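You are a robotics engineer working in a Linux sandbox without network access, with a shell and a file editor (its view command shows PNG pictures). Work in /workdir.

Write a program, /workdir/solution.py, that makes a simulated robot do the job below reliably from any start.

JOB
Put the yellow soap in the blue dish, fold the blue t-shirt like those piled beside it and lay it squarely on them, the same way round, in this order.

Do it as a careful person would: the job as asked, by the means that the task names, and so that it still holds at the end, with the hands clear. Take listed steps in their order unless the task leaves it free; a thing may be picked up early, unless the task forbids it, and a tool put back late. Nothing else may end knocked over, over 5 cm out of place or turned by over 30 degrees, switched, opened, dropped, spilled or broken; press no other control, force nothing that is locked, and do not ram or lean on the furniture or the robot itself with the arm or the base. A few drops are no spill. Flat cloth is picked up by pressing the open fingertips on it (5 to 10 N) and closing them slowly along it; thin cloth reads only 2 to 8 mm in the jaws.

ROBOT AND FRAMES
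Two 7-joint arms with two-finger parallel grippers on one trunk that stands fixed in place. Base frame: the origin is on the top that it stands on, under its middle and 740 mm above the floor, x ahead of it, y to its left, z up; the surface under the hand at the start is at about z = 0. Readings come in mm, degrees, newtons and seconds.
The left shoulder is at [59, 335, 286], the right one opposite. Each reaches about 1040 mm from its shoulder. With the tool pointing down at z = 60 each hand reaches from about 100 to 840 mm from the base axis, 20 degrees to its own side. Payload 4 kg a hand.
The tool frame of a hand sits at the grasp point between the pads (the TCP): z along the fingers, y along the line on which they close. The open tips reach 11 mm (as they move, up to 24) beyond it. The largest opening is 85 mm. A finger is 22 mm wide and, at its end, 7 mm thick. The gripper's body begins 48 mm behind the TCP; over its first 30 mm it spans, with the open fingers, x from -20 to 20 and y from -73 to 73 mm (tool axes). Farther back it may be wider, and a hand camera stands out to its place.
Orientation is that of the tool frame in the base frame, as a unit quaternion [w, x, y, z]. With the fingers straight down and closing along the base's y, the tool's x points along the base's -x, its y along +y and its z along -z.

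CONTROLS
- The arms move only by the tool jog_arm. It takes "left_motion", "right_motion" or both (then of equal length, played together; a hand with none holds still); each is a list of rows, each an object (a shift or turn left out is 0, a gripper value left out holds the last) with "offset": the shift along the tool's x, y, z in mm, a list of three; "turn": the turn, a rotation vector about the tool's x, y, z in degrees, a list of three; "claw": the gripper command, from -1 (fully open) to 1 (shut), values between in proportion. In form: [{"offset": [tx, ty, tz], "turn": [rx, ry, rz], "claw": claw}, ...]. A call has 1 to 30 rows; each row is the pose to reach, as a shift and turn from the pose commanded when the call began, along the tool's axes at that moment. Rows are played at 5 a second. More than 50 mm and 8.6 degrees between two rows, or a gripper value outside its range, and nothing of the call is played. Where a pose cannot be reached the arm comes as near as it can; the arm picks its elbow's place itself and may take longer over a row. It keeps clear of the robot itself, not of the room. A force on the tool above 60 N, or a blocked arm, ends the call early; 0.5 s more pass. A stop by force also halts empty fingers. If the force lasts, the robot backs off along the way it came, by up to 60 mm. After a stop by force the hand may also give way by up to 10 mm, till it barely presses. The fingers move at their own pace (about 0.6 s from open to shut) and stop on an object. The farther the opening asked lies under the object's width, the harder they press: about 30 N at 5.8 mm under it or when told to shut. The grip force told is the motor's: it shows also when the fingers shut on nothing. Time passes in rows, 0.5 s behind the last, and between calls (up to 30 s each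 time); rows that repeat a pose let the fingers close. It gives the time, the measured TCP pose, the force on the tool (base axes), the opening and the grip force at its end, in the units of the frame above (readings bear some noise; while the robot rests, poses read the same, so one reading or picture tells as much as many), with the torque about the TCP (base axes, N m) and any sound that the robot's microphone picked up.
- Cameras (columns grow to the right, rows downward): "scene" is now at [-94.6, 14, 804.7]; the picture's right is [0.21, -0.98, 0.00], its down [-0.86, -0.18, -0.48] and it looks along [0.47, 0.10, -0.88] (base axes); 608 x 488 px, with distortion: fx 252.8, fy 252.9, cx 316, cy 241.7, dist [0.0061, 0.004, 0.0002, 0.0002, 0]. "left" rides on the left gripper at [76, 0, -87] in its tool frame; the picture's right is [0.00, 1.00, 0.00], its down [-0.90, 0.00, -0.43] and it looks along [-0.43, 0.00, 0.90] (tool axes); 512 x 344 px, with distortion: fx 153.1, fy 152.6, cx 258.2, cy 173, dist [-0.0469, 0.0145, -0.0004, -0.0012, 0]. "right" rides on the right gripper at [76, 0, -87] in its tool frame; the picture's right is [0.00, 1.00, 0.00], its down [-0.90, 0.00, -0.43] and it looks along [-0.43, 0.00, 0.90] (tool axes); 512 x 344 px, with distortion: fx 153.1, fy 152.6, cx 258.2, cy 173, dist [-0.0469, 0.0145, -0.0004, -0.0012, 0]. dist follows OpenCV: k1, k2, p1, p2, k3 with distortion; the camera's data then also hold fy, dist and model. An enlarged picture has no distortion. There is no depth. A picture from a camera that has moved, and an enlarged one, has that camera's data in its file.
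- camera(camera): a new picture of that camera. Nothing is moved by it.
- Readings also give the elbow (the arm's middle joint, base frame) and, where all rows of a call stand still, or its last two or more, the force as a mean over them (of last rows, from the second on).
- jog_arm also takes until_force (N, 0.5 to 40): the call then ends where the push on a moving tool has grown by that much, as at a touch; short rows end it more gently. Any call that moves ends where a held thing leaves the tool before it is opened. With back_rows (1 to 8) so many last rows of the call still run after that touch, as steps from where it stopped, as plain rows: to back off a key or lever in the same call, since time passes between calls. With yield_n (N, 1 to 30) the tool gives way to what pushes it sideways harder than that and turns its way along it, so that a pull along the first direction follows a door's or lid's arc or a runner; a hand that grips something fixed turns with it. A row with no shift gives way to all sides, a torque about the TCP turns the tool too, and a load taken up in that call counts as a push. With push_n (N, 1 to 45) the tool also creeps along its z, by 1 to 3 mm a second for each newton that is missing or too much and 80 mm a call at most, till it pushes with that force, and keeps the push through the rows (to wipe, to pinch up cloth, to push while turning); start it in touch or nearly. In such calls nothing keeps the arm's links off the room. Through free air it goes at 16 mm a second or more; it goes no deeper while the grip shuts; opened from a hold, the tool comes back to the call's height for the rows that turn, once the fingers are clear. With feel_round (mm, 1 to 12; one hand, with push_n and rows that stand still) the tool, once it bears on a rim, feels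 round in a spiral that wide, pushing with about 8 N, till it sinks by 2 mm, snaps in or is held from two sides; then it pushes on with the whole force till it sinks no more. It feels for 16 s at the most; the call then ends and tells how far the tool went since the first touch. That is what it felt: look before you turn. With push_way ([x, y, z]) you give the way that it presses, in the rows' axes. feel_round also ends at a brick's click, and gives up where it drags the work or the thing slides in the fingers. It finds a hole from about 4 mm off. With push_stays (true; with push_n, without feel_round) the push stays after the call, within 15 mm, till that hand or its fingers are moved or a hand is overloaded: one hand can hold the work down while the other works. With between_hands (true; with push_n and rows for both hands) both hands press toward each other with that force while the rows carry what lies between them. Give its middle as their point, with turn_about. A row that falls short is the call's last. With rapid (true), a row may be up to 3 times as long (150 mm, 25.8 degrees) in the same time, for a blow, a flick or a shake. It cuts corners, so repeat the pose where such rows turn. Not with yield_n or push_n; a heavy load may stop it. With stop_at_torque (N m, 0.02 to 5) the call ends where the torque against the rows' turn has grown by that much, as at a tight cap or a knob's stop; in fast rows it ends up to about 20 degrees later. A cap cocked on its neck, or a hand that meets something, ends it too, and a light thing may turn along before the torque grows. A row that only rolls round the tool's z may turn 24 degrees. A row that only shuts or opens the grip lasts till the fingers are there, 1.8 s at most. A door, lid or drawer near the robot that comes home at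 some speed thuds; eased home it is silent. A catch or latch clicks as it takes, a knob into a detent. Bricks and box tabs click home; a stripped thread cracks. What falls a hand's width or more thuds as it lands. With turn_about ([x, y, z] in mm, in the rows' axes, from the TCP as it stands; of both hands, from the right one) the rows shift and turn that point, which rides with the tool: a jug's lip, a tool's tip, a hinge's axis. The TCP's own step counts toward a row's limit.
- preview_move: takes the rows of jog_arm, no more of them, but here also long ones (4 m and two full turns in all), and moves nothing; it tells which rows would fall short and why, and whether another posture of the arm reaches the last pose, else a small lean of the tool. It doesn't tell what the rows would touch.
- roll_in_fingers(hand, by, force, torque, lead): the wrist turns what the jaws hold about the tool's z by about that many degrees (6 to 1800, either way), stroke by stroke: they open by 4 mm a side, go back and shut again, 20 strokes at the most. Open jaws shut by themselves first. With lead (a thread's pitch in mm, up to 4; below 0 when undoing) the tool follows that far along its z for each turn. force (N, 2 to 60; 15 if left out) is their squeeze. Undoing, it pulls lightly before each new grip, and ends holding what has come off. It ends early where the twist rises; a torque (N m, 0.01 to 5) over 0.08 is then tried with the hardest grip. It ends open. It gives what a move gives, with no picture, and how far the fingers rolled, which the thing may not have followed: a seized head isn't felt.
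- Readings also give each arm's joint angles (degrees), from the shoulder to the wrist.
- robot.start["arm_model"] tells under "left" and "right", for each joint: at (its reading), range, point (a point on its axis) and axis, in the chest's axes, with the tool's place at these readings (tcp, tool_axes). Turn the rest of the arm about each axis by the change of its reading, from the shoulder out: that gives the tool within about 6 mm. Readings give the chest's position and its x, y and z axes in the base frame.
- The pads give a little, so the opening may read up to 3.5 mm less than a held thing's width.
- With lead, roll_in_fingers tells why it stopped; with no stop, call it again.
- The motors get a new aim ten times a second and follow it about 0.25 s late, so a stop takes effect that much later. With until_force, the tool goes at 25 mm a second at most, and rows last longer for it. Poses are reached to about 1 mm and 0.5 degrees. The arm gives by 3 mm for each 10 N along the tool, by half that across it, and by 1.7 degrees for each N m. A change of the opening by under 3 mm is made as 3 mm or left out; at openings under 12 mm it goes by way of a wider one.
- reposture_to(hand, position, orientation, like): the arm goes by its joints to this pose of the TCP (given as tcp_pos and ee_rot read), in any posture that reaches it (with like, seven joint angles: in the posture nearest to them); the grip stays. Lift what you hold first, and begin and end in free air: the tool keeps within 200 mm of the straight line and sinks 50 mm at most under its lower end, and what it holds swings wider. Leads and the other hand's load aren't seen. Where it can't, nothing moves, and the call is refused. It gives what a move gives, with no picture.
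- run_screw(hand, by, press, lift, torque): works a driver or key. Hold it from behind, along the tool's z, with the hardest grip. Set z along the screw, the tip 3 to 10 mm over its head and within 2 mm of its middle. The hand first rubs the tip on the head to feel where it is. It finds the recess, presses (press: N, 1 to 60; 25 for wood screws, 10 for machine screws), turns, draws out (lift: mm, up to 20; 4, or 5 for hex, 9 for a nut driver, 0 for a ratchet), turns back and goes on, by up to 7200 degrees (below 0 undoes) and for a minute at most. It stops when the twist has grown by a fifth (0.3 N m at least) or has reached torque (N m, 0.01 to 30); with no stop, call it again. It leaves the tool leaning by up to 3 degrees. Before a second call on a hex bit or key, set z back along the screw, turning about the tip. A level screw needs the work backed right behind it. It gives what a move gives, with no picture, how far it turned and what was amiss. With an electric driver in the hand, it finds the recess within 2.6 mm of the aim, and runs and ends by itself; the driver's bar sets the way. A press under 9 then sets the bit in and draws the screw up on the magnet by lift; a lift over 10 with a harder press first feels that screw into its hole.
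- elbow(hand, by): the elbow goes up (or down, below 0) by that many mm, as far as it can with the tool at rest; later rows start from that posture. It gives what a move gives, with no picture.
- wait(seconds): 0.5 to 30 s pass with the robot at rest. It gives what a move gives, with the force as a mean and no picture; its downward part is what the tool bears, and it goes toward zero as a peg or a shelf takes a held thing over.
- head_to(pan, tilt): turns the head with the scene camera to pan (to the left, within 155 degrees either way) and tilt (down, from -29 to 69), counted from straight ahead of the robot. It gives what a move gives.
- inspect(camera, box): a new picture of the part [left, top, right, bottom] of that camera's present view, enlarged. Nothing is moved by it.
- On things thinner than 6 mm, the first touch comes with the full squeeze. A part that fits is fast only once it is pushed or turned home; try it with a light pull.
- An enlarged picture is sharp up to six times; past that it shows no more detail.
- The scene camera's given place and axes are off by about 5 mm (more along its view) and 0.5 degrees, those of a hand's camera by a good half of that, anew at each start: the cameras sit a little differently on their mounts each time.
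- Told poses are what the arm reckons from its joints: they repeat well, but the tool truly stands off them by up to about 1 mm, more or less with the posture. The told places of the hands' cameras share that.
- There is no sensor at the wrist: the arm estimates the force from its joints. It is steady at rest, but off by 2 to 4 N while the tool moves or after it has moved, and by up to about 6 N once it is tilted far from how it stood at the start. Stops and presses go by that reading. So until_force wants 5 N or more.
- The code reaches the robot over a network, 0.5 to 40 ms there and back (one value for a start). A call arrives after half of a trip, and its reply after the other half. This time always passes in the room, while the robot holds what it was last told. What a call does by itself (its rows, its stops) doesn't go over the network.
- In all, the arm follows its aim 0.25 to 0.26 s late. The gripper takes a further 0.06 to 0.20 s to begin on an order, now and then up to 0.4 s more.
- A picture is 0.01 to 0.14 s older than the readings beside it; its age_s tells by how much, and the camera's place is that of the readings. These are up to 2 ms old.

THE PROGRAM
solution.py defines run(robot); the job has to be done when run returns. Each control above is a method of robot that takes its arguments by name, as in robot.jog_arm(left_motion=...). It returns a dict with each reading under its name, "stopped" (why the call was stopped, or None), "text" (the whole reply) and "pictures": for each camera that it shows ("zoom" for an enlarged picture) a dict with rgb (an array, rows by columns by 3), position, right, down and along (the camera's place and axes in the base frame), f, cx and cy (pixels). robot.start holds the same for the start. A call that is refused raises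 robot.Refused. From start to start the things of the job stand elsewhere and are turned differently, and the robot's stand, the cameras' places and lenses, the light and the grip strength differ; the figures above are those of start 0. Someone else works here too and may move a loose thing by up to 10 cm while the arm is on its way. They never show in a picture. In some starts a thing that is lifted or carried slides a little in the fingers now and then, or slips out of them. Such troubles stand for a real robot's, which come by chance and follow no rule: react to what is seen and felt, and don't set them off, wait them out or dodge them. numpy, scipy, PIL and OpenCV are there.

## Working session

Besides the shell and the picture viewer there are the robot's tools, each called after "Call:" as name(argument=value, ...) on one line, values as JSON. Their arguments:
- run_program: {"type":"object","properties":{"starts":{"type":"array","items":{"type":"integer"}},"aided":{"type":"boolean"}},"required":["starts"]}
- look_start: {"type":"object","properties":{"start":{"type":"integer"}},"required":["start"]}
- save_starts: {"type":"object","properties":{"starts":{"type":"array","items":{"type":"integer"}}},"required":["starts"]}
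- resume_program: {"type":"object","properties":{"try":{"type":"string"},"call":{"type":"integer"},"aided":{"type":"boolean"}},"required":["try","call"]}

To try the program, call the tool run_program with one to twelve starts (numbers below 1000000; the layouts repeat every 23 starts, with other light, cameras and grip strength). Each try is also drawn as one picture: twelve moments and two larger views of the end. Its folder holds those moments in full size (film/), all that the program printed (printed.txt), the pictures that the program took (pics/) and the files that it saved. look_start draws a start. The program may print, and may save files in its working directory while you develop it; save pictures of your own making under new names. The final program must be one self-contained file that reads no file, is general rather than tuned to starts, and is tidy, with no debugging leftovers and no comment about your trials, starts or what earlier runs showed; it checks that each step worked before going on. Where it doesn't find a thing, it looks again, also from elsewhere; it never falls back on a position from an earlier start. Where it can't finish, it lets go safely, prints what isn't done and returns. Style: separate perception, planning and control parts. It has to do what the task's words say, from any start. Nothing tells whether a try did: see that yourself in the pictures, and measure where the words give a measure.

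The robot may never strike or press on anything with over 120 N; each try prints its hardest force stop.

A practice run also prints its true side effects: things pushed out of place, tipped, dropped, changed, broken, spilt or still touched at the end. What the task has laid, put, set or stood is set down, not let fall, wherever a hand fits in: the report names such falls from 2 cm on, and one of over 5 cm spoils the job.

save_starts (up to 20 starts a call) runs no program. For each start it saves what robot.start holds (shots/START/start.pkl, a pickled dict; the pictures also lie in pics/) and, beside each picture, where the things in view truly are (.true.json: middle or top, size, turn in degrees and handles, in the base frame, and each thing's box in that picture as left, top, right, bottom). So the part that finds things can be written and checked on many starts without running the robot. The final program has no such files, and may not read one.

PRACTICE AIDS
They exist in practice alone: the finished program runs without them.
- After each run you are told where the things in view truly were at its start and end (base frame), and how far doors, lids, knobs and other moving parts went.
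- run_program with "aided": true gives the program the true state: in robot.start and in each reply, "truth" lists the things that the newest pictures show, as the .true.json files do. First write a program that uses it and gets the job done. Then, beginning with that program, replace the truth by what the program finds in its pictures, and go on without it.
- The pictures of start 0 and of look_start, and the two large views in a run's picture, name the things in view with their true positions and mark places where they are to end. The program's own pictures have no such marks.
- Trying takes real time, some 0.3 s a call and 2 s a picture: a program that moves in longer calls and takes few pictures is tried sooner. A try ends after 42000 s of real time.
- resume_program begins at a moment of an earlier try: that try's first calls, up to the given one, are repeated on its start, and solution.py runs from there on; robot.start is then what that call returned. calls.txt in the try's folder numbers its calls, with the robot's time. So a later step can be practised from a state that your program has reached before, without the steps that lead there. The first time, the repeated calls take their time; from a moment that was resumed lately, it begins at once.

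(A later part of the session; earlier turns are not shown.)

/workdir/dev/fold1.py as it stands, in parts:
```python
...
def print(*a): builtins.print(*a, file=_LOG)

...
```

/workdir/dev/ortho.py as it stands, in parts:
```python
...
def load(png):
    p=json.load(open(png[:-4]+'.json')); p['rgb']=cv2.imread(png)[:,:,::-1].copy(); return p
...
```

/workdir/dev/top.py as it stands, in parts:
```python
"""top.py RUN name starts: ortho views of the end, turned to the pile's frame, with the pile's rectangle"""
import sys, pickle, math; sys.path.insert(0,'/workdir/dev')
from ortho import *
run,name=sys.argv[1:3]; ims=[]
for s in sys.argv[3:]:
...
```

View /workdir/start0/pics/000_scene.png

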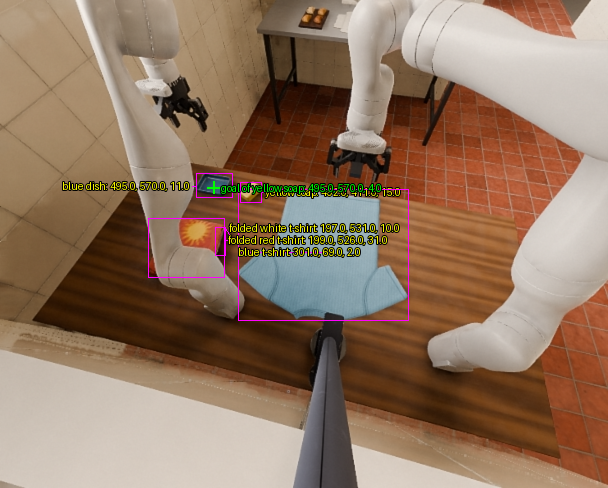

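View /workdir/dev/m.png

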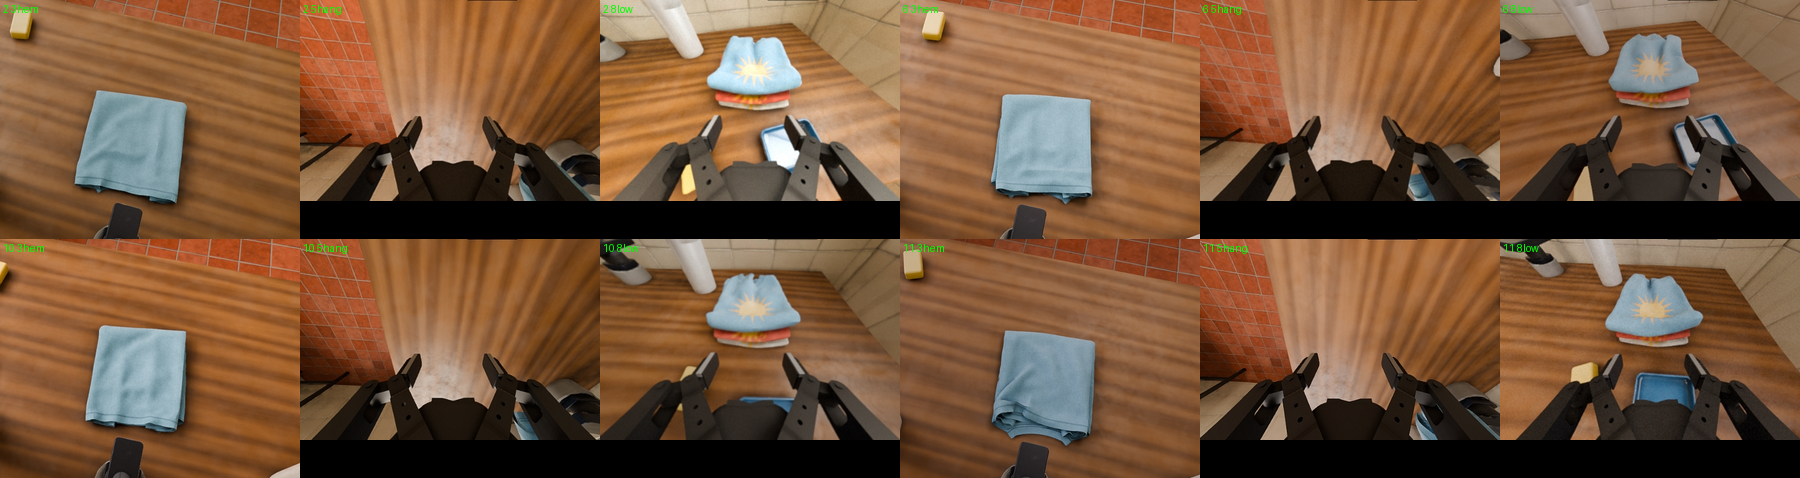

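View /workdir/dev/m1.png

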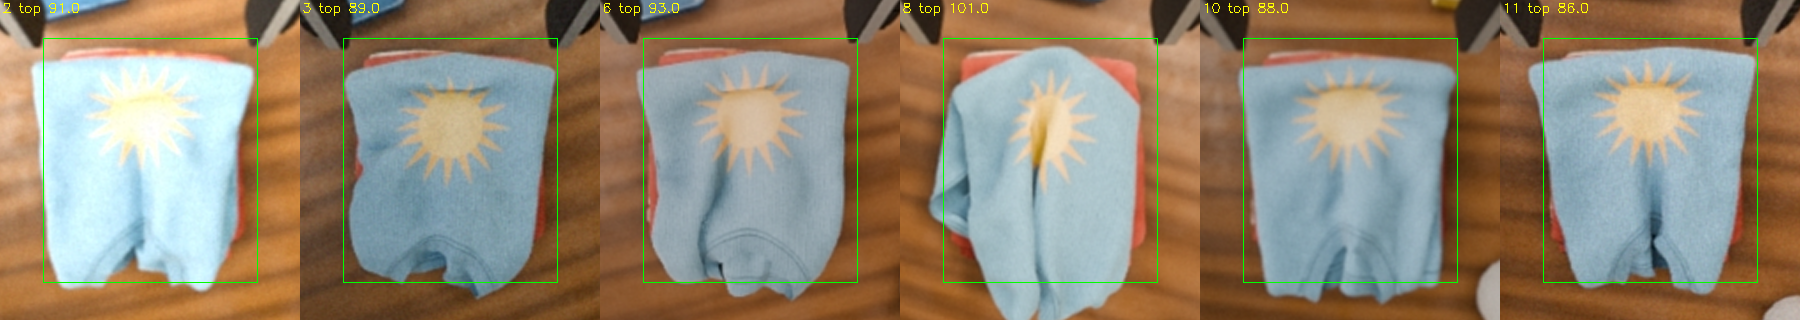

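```bash
cd /workdir; cp solution.py dev/sol_e5.py; grep -h STOPPED runs/007*/log.txt | cut -c1-200; cat runs/007_start2/calls.txt | cut -c1-110 | sed -n '25,50p'
cat > solution.py <<'E'
import time
def run(robot):
    print('begin', time.strftime('%H:%M:%S'))
    robot.wait(seconds=5)
    print('end', time.strftime('%H:%M:%S'))
E
python - <<'E'
import pickle
s=pickle.load(open('/workdir/shots/0/start.pkl','rb'))
print(s['arm_model']['left']['range'])
print({k:(type(v).__name__) for k,v in s['pictures']['left'].items()})
E
```

```text
STOPPED stopped in row 1 (left hand): the arm was blocked (hand on the other arm); the commanded pose is now the measured one
STOPPED stopped in row 2 (left hand): the arm was blocked (hand on the other arm); the commanded pose is now the measured one
25 93.9 s jog_arm
26 98.9 s reposture_to
27 100.2 s jog_arm
28 104.5 s jog_arm
29 104.5 s camera
30 107.5 s jog_arm
31 107.5 s camera
32 111.4 s jog_arm
33 111.4 s inspect
34 114.5 s jog_arm
35 118.1 s jog_arm
36 120.2 s jog_arm
37 125.3 s reposture_to
38 126.4 s jog_arm
39 126.4 s camera
40 129.1 s jog_arm
41 129.1 s camera
42 129.2 s inspect
[[-175.0, 175.0], [-126.0, 126.0], [-175.0, 175.0], [2.0, 145.0], [-175.0, 175.0], [-117.0, 117.0], [-175.0, 175.0]]
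{'position': 'ndarray', 'right': 'ndarray', 'down': 'ndarray', 'along': 'ndarray', 'f': 'float', 'cx': 'float', 'cy': 'float', 'fy': 'float', 'dist': 'ndarray', 'model': 'str', 'age_s': 'float', 'rgb': 'ndarray'}
```

Call:
resume_program(try="007_start2", call=2)

```text
start 2: the program ran to its end; ended at 14 s after 1 calls; force stops 0; side effects: none; picture: runs/008_start2/film.png
truly, at the start (base frame, mm): yellow soap middle [479.0, 376.0, 15.0], turned 100.0 degrees; stain soap dish top [495.0, 570.0, 4.0], turned 90.0 degrees; blue t-shirt middle [301.0, 69.0, 2.0], its own corners (two of the hem, then the upper outer ends) [[547.0, 269.0, 2.0], [573.0, -94.0, 3.0], [193.0, -213.0, 3.0], [155.0, 334.0, 3.0]], the middle of its top edge [78.0, 54.0, 2.0], 100% lying open; blue dish middle [495.0, 570.0, 11.0], turned 90.0 degrees; folded red t-shirt middle [266.0, 541.0, 31.0], turned 76.0 degrees; folded white t-shirt middle [270.0, 552.0, 10.0], turned 73.0 degrees
truly, at the end (base frame, mm): yellow soap middle [479.0, 376.0, 15.0], turned 100.0 degrees; stain soap dish top [495.0, 570.0, 4.0], turned 90.0 degrees; blue t-shirt middle [301.0, 69.0, 2.0], its own corners (two of the hem, then the upper outer ends) [[547.0, 269.0, 2.0], [573.0, -94.0, 3.0], [193.0, -213.0, 3.0], [155.0, 334.0, 3.0]], the middle of its top edge [78.0, 54.0, 2.0], 100% lying open
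begin 12:08:02
end 12:08:20
```

Call:
resume_program(try="007_start6", call=2)

```text
start 6: the program ran to its end; ended at 13 s after 1 calls; force stops 0; side effects: none; picture: runs/009_start6/film.png
truly, at the start (base frame, mm): yellow soap middle [500.0, 337.0, 15.0], turned 95.0 degrees; stain soap dish top [495.0, 570.0, 4.0], turned 90.0 degrees; blue t-shirt middle [301.0, 69.0, 2.0], its own corners (two of the hem, then the upper outer ends) [[547.0, 270.0, 2.0], [573.0, -94.0, 3.0], [194.0, -213.0, 3.0], [155.0, 334.0, 3.0]], the middle of its top edge [78.0, 54.0, 2.0], 100% lying open; blue dish middle [495.0, 570.0, 11.0], turned 90.0 degrees; folded red t-shirt middle [268.0, 514.0, 31.0], turned 75.0 degrees; folded white t-shirt middle [272.0, 524.0, 10.0], turned 72.0 degrees
truly, at the end (base frame, mm): yellow soap middle [500.0, 337.0, 15.0], turned 95.0 degrees; stain soap dish top [495.0, 570.0, 4.0], turned 90.0 degrees; blue t-shirt middle [301.0, 69.0, 2.0], its own corners (two of the hem, then the upper outer ends) [[547.0, 270.0, 2.0], [573.0, -94.0, 3.0], [194.0, -213.0, 3.0], [155.0, 334.0, 3.0]], the middle of its top edge [78.0, 54.0, 2.0], 100% lying open
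begin 12:09:33
end 12:09:49
```

```bash
mkdir -p /workdir/src; cd /workdir
cat > src/a_geometry.py <<'E'
"""Put the soap in the dish, fold the t-shirt and lay it on the pile.

The parts, in order: geometry, perception, planning, control, and the steps of the job.
Lengths are in mm and angles in degrees, in the base frame; the table top is z = 0.
"""
import itertools
import math
from dataclasses import dataclass, replace

import cv2
import numpy as np
from scipy.spatial.transform import Rotation

HANDS = ('left', 'right')
SIDE = {'left': 1, 'right': -1}
OTHER = {'left': 'right', 'right': 'left'}
FULL_OPENING = 85.0


class Failure(Exception):
    """A step of the job cannot be done."""


# ======================================================================== geometry

UP = np.array([0.0, 0.0, 1.0])


def flat(point):
    return np.array([point[0], point[1], 0.0])


def unit(vector):
    return np.asarray(vector, float) / np.linalg.norm(vector)


def heading(angle):
    return np.array([math.cos(math.radians(angle)), math.sin(math.radians(angle)), 0.0])


def azimuth(vector):
    return math.degrees(math.atan2(vector[1], vector[0]))


def wrap(angle, period=360.0):
    return (angle + period / 2) % period - period / 2


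def turn(axis, angle):
    return Rotation.from_rotvec(np.asarray(axis, float) * angle, degrees=True)


@dataclass
class Frame:
    """Axes on the table: u runs along the yaw and v to the left of it."""
    origin: np.ndarray
    yaw: float

    @property
    def along(self):
        return heading(self.yaw)

    @property
    def across(self):
        return heading(self.yaw + 90)

    def point(self, u, v, z=0.0):
        return flat(self.origin) + u * self.along + v * self.across + z * UP

    def local(self, points):
        return (np.asarray(points)[..., :2] - self.origin[:2]) @ np.array([self.along[:2], self.across[:2]]).T


@dataclass
class Box(Frame):
    """A rectangle about the origin, with the height of its top."""
    length: float = 0.0
    width: float = 0.0
    top: float = 0.0

    def corners(self):
        return np.array([self.point(a * self.length / 2, b * self.width / 2)
                         for a, b in ((1, 1), (1, -1), (-1, -1), (-1, 1))])

    def outside(self, points):
        """How far the points lie outside the rectangle; negative inside it."""
        return (np.abs(self.local(points)) - [self.length / 2, self.width / 2]).max(axis=-1)

    def facing(self, yaw):
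        """The same rectangle, its axis reversed if that brings it nearer to this yaw."""
        return replace(self, yaw=yaw + wrap(self.yaw - yaw, 180))


@dataclass
class Pose:
    """A pose of the TCP, with the opening to ask for (None keeps the last)."""
    position: np.ndarray
    rotation: Rotation
    opening: float = None

    def shifted(self, shift, opening=None):
        return Pose(self.position + shift, self.rotation, self.opening if opening is None else opening)

    def flipped(self):
        """The same grip with the two fingers exchanged."""
        return replace(self, rotation=self.rotation * turn(UP, 180))


def fingertip_pose(tip, closing, opening, pointing=-UP):
    """The pose that has the middle of the fingertips at `tip`, closing along `closing`."""
    x = unit(np.cross(closing, pointing))
    rotation = Rotation.from_matrix(np.array([x, np.cross(pointing, x), pointing]).T)
    beyond_tcp = 24.3 - 13.3 * (opening / FULL_OPENING) ** 2.2
    return Pose(tip - beyond_tcp * pointing, rotation, opening)


def in_steps(starts, paths, step, step_turn=8.0):
    """Cut the hands' paths (equally many poses each) into rows that are played together."""
    rows = {hand: [] for hand in paths}
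    now = dict(starts)
    for goals in zip(*paths.values()):
        legs = {hand: (goal, goal.position - now[hand].position,
                       (now[hand].rotation.inv() * goal.rotation).as_rotvec(degrees=True))
                for hand, goal in zip(paths, goals)}
        count = max(1, *(math.ceil(max(np.linalg.norm(shift) / step, np.linalg.norm(twist) / step_turn))
                         for _, shift, twist in legs.values()))
        for hand, (goal, shift, twist) in legs.items():
            rows[hand] += [Pose(now[hand].position + shift * k / count,
                                now[hand].rotation * turn(twist, k / count), goal.opening)
                           for k in range(1, count + 1)]
            now[hand] = goal
    return rows
E
cat > src/c_arms.py <<'E'


# ======================================================================== planning: the arms

UPPER_ARM, FOREARM, HAND_LENGTH = 420.8, 314.3, 309.6
CAMERA_OFFSET = np.array([76.0, 0.0, -87.0])
GRIPPER_BALLS = np.array([[0, 25, -65], [0, -25, -65], [76, 0, -95], [55, 0, -155], [0, 0, 0]])
BALL_RADII = np.array([50.0] * 5 + [46] * 8 + [42] * 7 + [44] * 5 + [40, 40, 32, 36, 22])
COLUMN, LINKS, WRIST_ON, CAMERA_BALLS = slice(0, 5), slice(5, 25), slice(20, None), slice(27, 29)
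MAST, MAST_RADIUS = np.array([-30.0, 0.0]), 40.0
SWIVELS = (-30, -10, 10, 30, 50)
TRAVEL_HEIGHT = 130.0


def axis_turn(axis, angle):
    x, y, z = axis
    cross = np.array([[0, -z, y], [z, 0, -x], [-y, x, 0]])
    return np.eye(3) + math.sin(angle) * cross + (1 - math.cos(angle)) * cross @ cross


def euler_zyz(matrix, sign):
    return (math.atan2(sign * matrix[1, 2], sign * matrix[0, 2]), sign * math.acos(np.clip(matrix[2, 2], -1, 1)),
            math.atan2(sign * matrix[2, 1], -sign * matrix[2, 0]))


class Arm:
    """One arm's kinematics, and its shape as a string of balls."""

    def __init__(self, start, hand):
        model = start['arm_model'][hand]
        axes, chest = np.array(start['chest axes'], float).T, np.array(start['chest position'], float)
        self.at, self.range = np.array(model['at']), np.array(model['range'])
        self.points = np.array(model['point']) @ axes.T + chest
        self.axes = np.array([unit(axes @ axis) for axis in model['axis']])
        self.tcp, self.tool = axes @ model['tcp'] + chest, axes @ np.array(model['tool_axes']).T
        self.shoulder = flat(self.points[0]) + UP * self.points[1][2]

    def forward(self, joints):
        """The TCP, the tool's axes, and a point and the axis of each joint."""
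        rotation, shift, points, axes = np.eye(3), np.zeros(3), [], []
        for point, axis, angle in zip(self.points, self.axes, np.radians(joints - self.at)):
            points.append(rotation @ point + shift)
            axes.append(rotation @ axis)
            step = axis_turn(axis, angle)
            shift, rotation = shift + rotation @ (point - step @ point), rotation @ step
        return rotation @ self.tcp + shift, rotation @ self.tool, np.array(points), np.array(axes)

    def solve(self, joints, pose):
        """The joint angles for the pose that are nearest to the given ones, and whether they reach it."""
        joints, goal = np.array(joints, float), pose.rotation.as_matrix()
        for _ in range(12):
            tcp, tool, points, axes = self.forward(joints)
            error = np.r_[(pose.position - tcp) / 300, Rotation.from_matrix(goal @ tool.T).as_rotvec()]
            if np.abs(error).max() < 1e-3:
                return joints, True
            jacobian = np.vstack([np.cross(axes, tcp - points).T / 300, axes.T])
            step = jacobian.T @ np.linalg.solve(jacobian @ jacobian.T + 1e-4 * np.eye(6), error)
            joints += np.degrees(step * min(1, 0.3 / np.abs(step).max()))
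        return joints, False

    def posture(self, pose, swivel):
        """Joint angles for the pose, the elbow swung outward from straight up by `swivel`."""
        sense, tool = -self.axes[0][2], pose.rotation.as_matrix()
        to_wrist = pose.position - tool[:, 2] * HAND_LENGTH - self.shoulder
        line, span = unit(to_wrist), np.clip(np.linalg.norm(to_wrist), 200, UPPER_ARM + FOREARM - 1)
        bend = turn(line, -sense * swivel).apply(unit(UP - line * line[2]))
        ahead = (UPPER_ARM ** 2 - FOREARM ** 2 + span ** 2) / (2 * span)
        upper = (line * ahead + bend * math.sqrt(UPPER_ARM ** 2 - ahead ** 2)) / UPPER_ARM
        fore = (line * span - upper * UPPER_ARM) / FOREARM
        hinge = unit(np.cross(upper, fore))
        q1, q2, q3 = euler_zyz(np.c_[np.cross(hinge, upper), hinge, upper], 1 if upper[:2] @ line[:2] > -0.25 else -1)
        wrist = np.c_[np.cross(hinge, fore), hinge, fore].T @ tool @ np.diag([-1.0, -1, 1])
        q5, q6, q7 = euler_zyz(wrist, 1 if abs(euler_zyz(wrist, 1)[0]) <= 2 else -1)
        q4 = math.acos(np.clip(upper @ fore, -1, 1))
        return self.solve(np.degrees([-sense * q1, q2, sense * q3, q4, sense * q5, q6, sense * q7]), pose)[0]

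    def balls(self, joints):
        tcp, tool, points, _ = self.forward(joints)
        shoulder, elbow, wrist = points[1], points[3], points[5]
        return np.vstack([np.linspace(flat(shoulder), shoulder, 5), np.linspace(shoulder, elbow, 9)[1:],
                          np.linspace(elbow, wrist, 9)[1:-1], np.linspace(wrist, tcp - 110 * tool[:, 2], 5),
                          tcp + GRIPPER_BALLS @ tool.T])

    def sweep(self, joints, path):
        """Follow the path from these joint angles as the arm's controller would."""
        track, room = [], math.inf
        for pose in path:
            joints, reached = self.solve(joints, pose)
            track.append(joints)
            to_limit = np.minimum(joints - self.range[:, 0], self.range[:, 1] - joints) * [2, 3, 2, 8, 2, 3, 2]
            room = min(room, to_limit.min() if reached else -100)
            if room < -40:
                return Sweep(path, track, None, room)
        balls = np.array([self.balls(joints) for joints in track])
        to_mast = np.linalg.norm(balls[..., :2] - MAST, axis=-1) - BALL_RADII - MAST_RADIUS
        to_table = balls[..., 2] - BALL_RADII
        room = min(room, to_mast.min(), to_table[:, LINKS].min(), to_table[:, CAMERA_BALLS].min(),
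                   gap(balls, balls, COLUMN, WRIST_ON))
        return Sweep(path, track, balls, room)

    def swing(self, start, goal):
        """A way through the air round the shoulder that keeps the last joint within its range."""
        def polar(pose):
            offset = pose.position - flat(self.shoulder)
            local = turn(UP, -azimuth(offset)) * pose.rotation
            pointing = local.apply(UP)
            lean = np.cross(-UP, pointing)
            lean *= math.degrees(math.acos(np.clip(-pointing[2], -1, 1))) / max(np.linalg.norm(lean), 1e-9)
            spin = azimuth((turn(lean, -1) * local).apply([1, 0, 0]))
            return np.r_[np.linalg.norm(offset[:2]), azimuth(offset), max(offset[2], TRAVEL_HEIGHT), spin, lean]

        def pose_at(radius, angle, height, spin, *lean):
            rotation = turn(UP, angle) * turn(lean, 1) * turn(UP, spin) * turn([1, 0, 0], 180)
            return Pose(flat(self.shoulder) + radius * heading(angle) + height * UP, rotation, goal.opening)

        first, last = polar(start), polar(goal)
        last[3] += 360 * round((self.spin_of(goal) - self.spin_of(start) - last[3] + first[3]) / 360) * 0
        count = 2 + int(np.abs((last - first) / [40, 7, 40, 7, 7, 7, 7]).max())
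        return [pose_at(*state) for state in np.linspace(first, last, count)] + [goal]


@dataclass
class Sweep:
    """A path, the joint angles and balls along it, and the least room left on the way."""
    path: list
    joints: list
    balls: np.ndarray
    room: float


def gap(first, second, first_part=slice(None), second_part=slice(None)):
    """The least room between two strings of balls, moment by moment."""
    distance = np.linalg.norm(first[..., first_part, None, :] - second[..., None, second_part, :], axis=-1)
    return (distance - BALL_RADII[first_part, None] - BALL_RADII[second_part]).min()


def choose_postures(arms, joints, paths):
    """For paths that are played together, the finger order and elbow of each arm that leave the most room."""
    options = []
    for hand, path in paths.items():
        arm = arms[hand]
        sweeps = [(arm.sweep(arm.posture(way[0], swivel), way), swivel)
                  for way in (path, [pose.flipped() for pose in path]) for swivel in SWIVELS]
        options.append([(sweep, 0.1 * abs(swivel - 10) + 0.03 * np.abs(sweep.joints[0] - joints[hand]).max())
                        for sweep, swivel in sweeps if sweep.balls is not None])
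    best, best_score, best_room = None, -math.inf, -math.inf
    for choice in itertools.product(*options):
        sweeps = [sweep for sweep, _ in choice]
        room = min([sweep.room for sweep in sweeps]
                   + [gap(a.balls, b.balls) for a, b in itertools.combinations(sweeps, 2)])
        score = min(room, 60) - sum(cost for _, cost in choice)
        if score > best_score:
            best, best_score, best_room = dict(zip(paths, sweeps)), score, room
    return best, best_room
E
sed -i '/self.spin_of/d' src/c_arms.py
cat > dev/feas.py <<'E'
import pickle, json, time
exec(open('/workdir/src/a_geometry.py').read()); exec(open('/workdir/src/c_arms.py').read())
exec(open('/workdir/src/d_plans.py').read())
for s in range(20):
    st = pickle.load(open(f'/workdir/shots/{s}/start.pkl', 'rb')); T = {}
    for c in ['scene', 'left', 'right']:
        for t in json.load(open(f'/workdir/shots/{s}/pics/000_{c}.true.json'))['things']: T[t['name']] = t
    t = T.get('folded red t-shirt')
    if not t: continue
    pile = Box(flat(t['centre']), t['yaw'] - 90, 244, 215, 41); arms = {h: Arm(st, h) for h in HANDS}
    packet = Box(np.array([400, 0, 0.]), 0, 244, 210, 22)
    t0 = time.time()
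    mv = plan_carry(arms, packet, pile)
    paths = {h: sum((getattr(mv, k)[h] for k in ('hover', 'touch', 'carry', 'lay', 'release')), []) for h in HANDS}
    best, room = choose_postures(arms, {h: arms[h].at for h in HANDS}, paths)
    def tw(p, h='right'):
        z = p.rotation.apply(UP); a, b, c = z @ pile.along, z @ pile.across, z[2]
        return int(math.degrees(math.asin(b))), int(math.degrees(math.atan2(-a, -c)))
    print(s, pile.origin[:2], round(pile.yaw), 'room', round(room), best and [round(b.room) for b in best.values()], [tw(p) for p in mv.lay['right'][::2]], round(time.time() - t0, 1))
E
cat > src/d_plans.py <<'E'


# ======================================================================== planning: the moves

HOVER = 70.0
CARRY_INSET, CARRY_OPENING, CARRY_MARGIN, CARRY_LEAN, CARRY_PITCH, CARRY_LAND, CARRY_OVER, CARRY_WIPE = 36.0, 52.0, 36.0, 35.0, 45.0, 15.0, 12.0, 20.0
CARRY_STUB = 28.0
PINCH_SHIFT = 16.0


@dataclass
class ClothMove:
    """The stages of one move of cloth; each holds a list of poses for each hand."""
    hover: dict
    touch: dict
    carry: dict
    lay: dict
    release: dict


def pointing(frame, lean, pitch):
    """Fingers leaned from straight down toward the frame's left, and pitched toward its back."""
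    lean, pitch = np.radians(lean), np.radians(pitch)
    return (np.multiply.outer(np.sin(lean), frame.across) - np.multiply.outer(np.cos(lean) * np.sin(pitch), frame.along)
            - np.multiply.outer(np.cos(lean) * np.cos(pitch), UP))


def reaching_pose(arms, hand, tip, frame, lean, pitch):
    """The grip on an edge across the frame that is nearest to this lean and pitch while the arm can reach it."""
    leans, pitches = (grid.ravel() for grid in np.meshgrid(np.arange(-74, 76, 2.0), np.arange(-50, 82, 2.0)))
    ways = pointing(frame, leans, pitches)
    wrists = tip - (HAND_LENGTH + 24) * ways
    shoulder, column = arms[hand].shoulder, arms[OTHER[hand]].shoulder[:2]
    span = np.linalg.norm(wrists - shoulder, axis=1)
    links = np.concatenate([np.linspace(tip - 90 * ways, wrists, 6), np.linspace(wrists, wrists * 0 + shoulder, 12)])
    to_column = np.linalg.norm(links[..., :2] - column, axis=-1).min(axis=0)
    lack = (np.maximum(span - (UPPER_ARM + FOREARM - 25), 0) + np.maximum(290 - span, 0)
            + np.maximum(135 - to_column, 0) + np.maximum(tip[2] + 90 - wrists[:, 2], 0))
    best = np.argmin(200 * lack + (leans - lean) ** 2 + 0.4 * (pitches - pitch) ** 2)
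    closing = turn(frame.across, pitches[best]).apply(frame.along)
    return fingertip_pose(tip, closing, 0.0, ways[best])


def plan_carry(arms, packet, pile):
    """Lift the packet by the folded edge at its back, and lay it on the pile from the collar on."""
    hang = packet.length - CARRY_STUB
    high = pile.top + hang + 35
    edge = -packet.length / 2
    first, last = -packet.length / 2 - CARRY_OVER, packet.length / 2 - CARRY_STUB
    stages = {name: {} for name in ('hover', 'touch', 'carry', 'lay', 'release')}
    clear = Frame(flat(arms['left'].shoulder) + [250, 0, 0], packet.yaw + wrap(pile.yaw - packet.yaw) / 2)
    for hand in HANDS:
        v = SIDE[hand] * (packet.width / 2 - CARRY_MARGIN)
        lean = 0.0 if SIDE[hand] * pile.origin[1] > 0 else -SIDE[hand] * CARRY_LEAN

        def held(frame, u, z, pitch=0.0):
            return reaching_pose(arms, hand, frame.point(u, v, z), frame, lean, pitch)

        corner = 11 * math.sin(math.radians(abs(lean)))
        middle = edge + CARRY_INSET - CARRY_OPENING / 2
        touch = fingertip_pose(packet.point(middle, v, 6 + corner), packet.along, CARRY_OPENING, pointing(packet, lean, 0))
        stages['hover'][hand] = [touch.shifted(HOVER * UP)]
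        stages['touch'][hand] = [touch]
        stages['carry'][hand] = [held(packet, edge + CARRY_INSET + hang * u, 30 + hang * z) for u, z in ((0, 0), (0.15, 0.45), (0.3, 0.85))]
        stages['carry'][hand] += [held(packet, edge + CARRY_INSET + hang * 0.3, high), held(clear, 0, high), held(pile, 30, high), held(pile, first, high)]
        stages['lay'][hand] = [held(pile, first + (last - first) * k, pile.top + (CARRY_LAND + corner) * k + (hang - 5) * (1 - k ** 1.2), CARRY_PITCH * k)
                               for k in np.linspace(0, 1, 7)]
        end = stages['lay'][hand][-1]
        stages['release'][hand] = [end.shifted(pile.along * 8, 25), end.shifted(pile.along * 16, 45), end.shifted(pile.along * (16 + CARRY_WIPE), 45),
                                   end.shifted(pile.along * (30 + CARRY_WIPE) + 90 * UP, 45)]
    return ClothMove(**stages)
E
python dev/feas.py
```

```text
Traceback (most recent call last):
  File "/workdir/dev/feas.py", line 19, in <module>
    print(s, pile.origin[:2], round(pile.yaw), 'room', round(room), best and [round(b.room) for b in best.values()], [tw(p) for p in mv.lay['right'][::2]], round(time.time() - t0, 1))
                                                       ~~~~~^^^^^^
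OverflowError: cannot convert float infinity to integer
```

```bash
cd /workdir; python - <<'E'
s=open('dev/feas.py').read()
s=s.replace("    best, room = choose_postures","""    for h in HANDS:
        A=arms[h]
        print(h,[(len(sw.joints),round(sw.room),np.round(sw.joints[-1]).astype(int).tolist()) for way in (paths[h],[p.flipped() for p in paths[h]]) for sw in [A.sweep(A.posture(way[0],10),way)]])
    best, room = choose_postures""").replace("round(room)","np.round(room)").replace("range(20)","range(6)")
open('dev/feas2.py','w').write(s)
E
python dev/feas2.py
```

```text
left [(20, 25, [-23, 51, 16, 73, 10, 96, -60]), (20, 13, [-23, 51, 16, 73, 10, 96, 120])]
right [(2, -49, [10, 44, -9, 146, -124, 33, 200]), (20, -100, [56, 91, -28, -16, -21, 89, -153])]
0 [199. 526.] 5 room -inf None [(28, 62), (34, 17), (34, 29), (42, 34)] 0.5
left [(20, 25, [-25, 56, 16, 61, 8, 103, -60]), (20, 25, [-25, 56, 16, 61, 8, 103, 120])]
right [(2, -49, [10, 44, -9, 146, -124, 33, 200]), (20, -100, [52, 83, -30, 6, -19, 70, -140])]
1 [231. 545.] 8 room -inf None [(31, 39), (34, 14), (39, 28), (48, 24)] 0.6
left [(20, 25, [-13, 54, 11, 65, 15, 99, -56]), (20, -10, [-13, 54, 11, 65, 15, 99, 124])]
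right [(2, -49, [10, 44, -9, 146, -124, 33, 200]), (20, -22, [44, 77, -34, 23, -20, 67, -160])]
2 [266. 541.] -14 room -1.0 [25, -1] [(28, 29), (34, 14), (34, 29), (34, 43)] 0.5
left [(20, 25, [-8, 51, 10, 71, 18, 94, -56]), (20, -23, [-8, 51, 10, 71, 18, 94, 124])]
right [(2, -49, [10, 44, -9, 146, -124, 33, 200]), (20, -36, [36, 68, -41, 53, -17, 43, -161])]
3 [265. 534.] -22 room -1.0 [25, -1] [(26, 34), (34, 20), (34, 29), (34, 43)] 0.5
left [(20, 25, [-16, 51, 13, 71, 14, 96, -58]), (20, -9, [-16, 51, 13, 71, 14, 96, 122])]
right [(2, -49, [10, 44, -9, 146, -124, 33, 200]), (20, -4, [47, 80, -32, 16, -22, 72, -157])]
4 [231. 537.] -8 room -0.0 [25, 0] [(26, 44), (34, 15), (34, 30), (35, 44)] 0.5
left [(20, 12, [-37, 62, 22, 49, -3, 113, -67]), (20, 12, [-37, 62, 22, 49, -3, 113, 113])]
right [(2, -49, [10, 44, -9, 146, -124, 33, 200]), (19, -100, [59, 83, -23, 15, -4, 46, -102])]
5 [248. 542.] 32 room -inf None [(34, 0), (38, 3), (43, -6), (38, -24)] 0.5
```

```bash
cd /workdir; python - <<'E'
s=open('src/d_plans.py').read()
s=s.replace("""        end = stages['lay'][hand][-1]
        stages['release'][hand] = [end.shifted(pile.along * 8, 25), end.shifted(pile.along * 16, 45), end.shifted(pile.along * (16 + CARRY_WIPE), 45),
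                                   end.shifted(pile.along * (30 + CARRY_WIPE) + 90 * UP, 45)]
""","""        z = pile.top + CARRY_LAND + corner
        stages['release'][hand] = [replace(held(pile, last + u, z + rise, CARRY_PITCH), opening=opening)
                                   for u, rise, opening in ((8, 0, 25), (16, 0, 45), (16 + CARRY_WIPE, 0, 45), (20 + CARRY_WIPE, 70, 45))]
""").replace("35.0, 45.0, 15.0","35.0, 30.0, 15.0")
open('src/d_plans.py','w').write(s)
s=open('src/c_arms.py').read()
s=s.replace("<= 2 else -1","<= 1.7 else -1")
open('src/c_arms.py','w').write(s)
s=open('dev/feas.py').read()
s=s.replace("np.array([400, 0, 0.])","np.array([440, 100, 0.])").replace("round(room)","np.round(room)").replace("for s in range(20):","import sys\nCARRY_LEAN=float(sys.argv[1])\nfor s in range(20):").replace("round(time.time() - t0, 1))","best and [np.round(best['right'].joints[k]).astype(int).tolist() for k in (0,-2)])")
open('dev/feas.py','w').write(s)
E
python dev/feas.py 30; python dev/feas.py 0 | cut -c1-100
```

```text
0 [199. 526.] 5 room 22.0 [52, 74] [(28, 62), (28, 13), (29, 20), (36, 22)] [[21, 31, -19, 126, -69, 15, 119], [57, 75, -7, 31, -35, 56, 47]]
1 [231. 545.] 8 room 35.0 [52, 73] [(31, 39), (29, 10), (34, 14), (42, 14)] [[21, 31, -19, 126, -68, 15, 119], [57, 75, -7, 31, -32, 48, 55]]
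2 [266. 541.] -14 room 49.0 [51, 62] [(28, 29), (29, 10), (30, 20), (29, 30)] [[21, 31, -19, 126, -69, 15, 119], [53, 74, -6, 32, -34, 58, 29]]
3 [265. 534.] -22 room 52.0 [59, 80] [(26, 34), (29, 15), (29, 20), (29, 29)] [[1, 40, -49, 126, 48, 8, 5], [36, 78, -63, 52, 38, 42, -9]]
4 [231. 537.] -8 room 40.0 [75, 68] [(26, 44), (28, 11), (29, 20), (29, 29)] [[21, 31, -19, 126, -69, 15, 119], [54, 75, -7, 31, -35, 59, 33]]
5 [248. 542.] 32 room 39.0 [52, 43] [(30, 0), (34, 0), (39, -8), (38, -24)] [[51, 30, 20, 128, -83, 34, 131], [68, 77, 15, 31, -46, 33, 93]]
6 [268. 514.] -15 room 41.0 [52, 61] [(24, 31), (30, 10), (30, 20), (30, 30)] [[21, 31, -19, 126, -69, 15, 119], [50, 70, -10, 43, -35, 53, 33]]
7 [263. 469.] -7 room 31.0 [52, 41] [(18, 51), (29, 9), (30, 20), (29, 29)] [[51, 30, 20, 128, -83, 34, 131], [53, 71, 11, 39, -56, 68, 46]]
8 [261. 531.] 14 room 34.0 [52, 74] [(30, 16), (29, 10), (37, 12), (42, 2)] [[21, 31, -19, 126, -69, 15, 119], [56, 76, -7, 31, -33, 45, 68]]
9 [249. 512.] -4 room 34.0 [52, 74] [(24, 45), (29, 10), (30, 20), (32, 29)] [[21, 31, -19, 126, -69, 15, 119], [52, 75, -7, 31, -36, 61, 40]]
10 [210. 531.] 1 room 35.0 [52, 73] [(27, 72), (28, 12), (29, 20), (34, 24)] [[21, 31, -19, 126, -69, 15, 119], [56, 75, -6, 31, -35, 57, 42]]
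11 [252. 528.] 5 room 34.0 [52, 72] [(30, 34), (29, 9), (32, 18), (39, 18)] [[21, 31, -19, 126, -69, 15, 119], [55, 75, -5, 31, -33, 52, 52]]
12 [243. 542.] -23 room 48.0 [55, 52] [(24, 39), (26, 20), (30, 19), (30, 30)] [[21, 31, -19, 126, -69, 15, 119], [53, 64, -13, 57, -35, 37, 28]]
13 [252. 561.] -30 room 50.0 [60, 50] [(25, 44), (27, 25), (29, 20), (29, 29)] [[21, 31, -19, 126, -69, 15, 119], [55, 62, -12, 62, -35, 29, 21]]
14 [220. 522.] 15 room 28.0 [52, 73] [(36, 60), (30, 10), (34, 14), (40, 8)] [[21, 31, -19, 126, -68, 15, 119], [57, 75, -8, 30, -32, 50, 63]]
15 [268. 560.] -20 room 53.0 [53, 80] [(29, 32), (29, 14), (29, 19), (29, 29)] [[1, 40, -49, 126, 48, 8, 5], [42, 82, -65, 38, 36, 49, -2]]
16 [227. 518.] -6 room 36.0 [52, 74] [(21, 65), (28, 14), (29, 20), (29, 29)] [[21, 31, -19, 126, -69, 15, 119], [53, 75, -8, 32, -37, 62, 36]]
17 [247. 552.] 23 room 34.0 [52, 73] [(29, 8), (32, 2), (42, 1), (42, -13)] [[21, 31, -19, 126, -69, 15, 119], [62, 76, -3, 31, -27, 33, 78]]
18 [238. 541.] 11 room 32.0 [52, 43] [(32, 34), (29, 9), (36, 14), (39, 6)] [[51, 30, 20, 128, -83, 34, 130], [62, 75, 12, 32, -51, 49, 65]]
19 [248. 544.] 15 room 35.0 [52, 72] [(32, 20), (32, 10), (35, 6), (42, -1)] [[21, 31, -19, 126, -69, 15, 119], [58, 75, -7, 32, -31, 40, 69]]
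0 [199. 526.] 5 room 6.0 [52, 8] [(28, 62), (24, 12), (22, 2), (26, 4)] [[42, 35, -17, 103, 14, 44, 
1 [231. 545.] 8 room 28.0 [52, 36] [(31, 39), (26, 3), (26, -2), (28, -8)] [[65, 34, 17, 103, -14, 4
2 [266. 541.] -14 room 1.0 [52, 4] [(28, 29), (26, 16), (24, 15), (25, 22)] [[84, 41, 47, 104, -37, 
3 [265. 534.] -22 room -12.0 [52, 55] [(26, 34), (24, 20), (20, 20), (20, 29)] [[42, 35, -17, 103, 1
4 [231. 537.] -8 room -12.0 [52, 56] [(26, 44), (26, 12), (24, 17), (25, 18)] [[42, 35, -17, 102, 14
5 [248. 542.] 32 room 32.0 [52, 33] [(22, -2), (16, -17), (18, -24), (22, -31)] [[42, 35, -17, 103, 
6 [268. 514.] -15 room 1.0 [52, 6] [(24, 31), (21, 12), (20, 20), (20, 16)] [[84, 41, 47, 104, -37, 
7 [263. 469.] -7 room 12.0 [52, 12] [(18, 51), (16, 10), (13, 7), (17, 15)] [[65, 34, 17, 104, -14, 
8 [261. 531.] 14 room 36.0 [52, 51] [(28, 15), (20, -10), (22, -12), (26, -15)] [[65, 34, 17, 103, -
9 [249. 512.] -4 room 17.0 [52, 17] [(24, 45), (22, 9), (20, 4), (24, 10)] [[65, 34, 17, 103, -14, 4
10 [210. 531.] 1 room 10.0 [52, 20] [(27, 72), (24, 10), (22, 1), (26, 5)] [[65, 34, 17, 103, -14, 4
11 [252. 528.] 5 room 32.0 [52, 32] [(28, 31), (21, -1), (21, -5), (28, -2)] [[65, 34, 17, 103, -14,
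12 [243. 542.] -23 room -12.0 [52, 55] [(24, 39), (24, 22), (20, 20), (18, 30)] [[42, 35, -17, 103, 
13 [252. 561.] -30 room -12.0 [52, 53] [(25, 44), (24, 31), (18, 34), (16, 30)] [[42, 35, -17, 103, 
14 [220. 522.] 15 room 28.0 [52, 36] [(36, 60), (20, -1), (18, -11), (23, -11)] [[65, 34, 17, 103, -
15 [268. 560.] -20 room -12.0 [52, 55] [(29, 32), (27, 22), (25, 19), (24, 18)] [[42, 35, -17, 103, 
16 [227. 518.] -6 room 12.0 [52, 12] [(21, 65), (21, 11), (20, 7), (22, 9)] [[65, 34, 17, 103, -14, 
17 [247. 552.] 23 room 27.0 [53, 33] [(28, 6), (19, -14), (17, -24), (24, -29)] [[42, 35, -17, 103, 
18 [238. 541.] 11 room 36.0 [52, 42] [(32, 34), (24, -1), (24, -8), (25, -14)] [[65, 34, 17, 104, -1
19 [248. 544.] 15 room 29.0 [58, 32] [(29, 18), (24, -5), (20, -18), (24, -22)] [[42, 35, -17, 103, 
```

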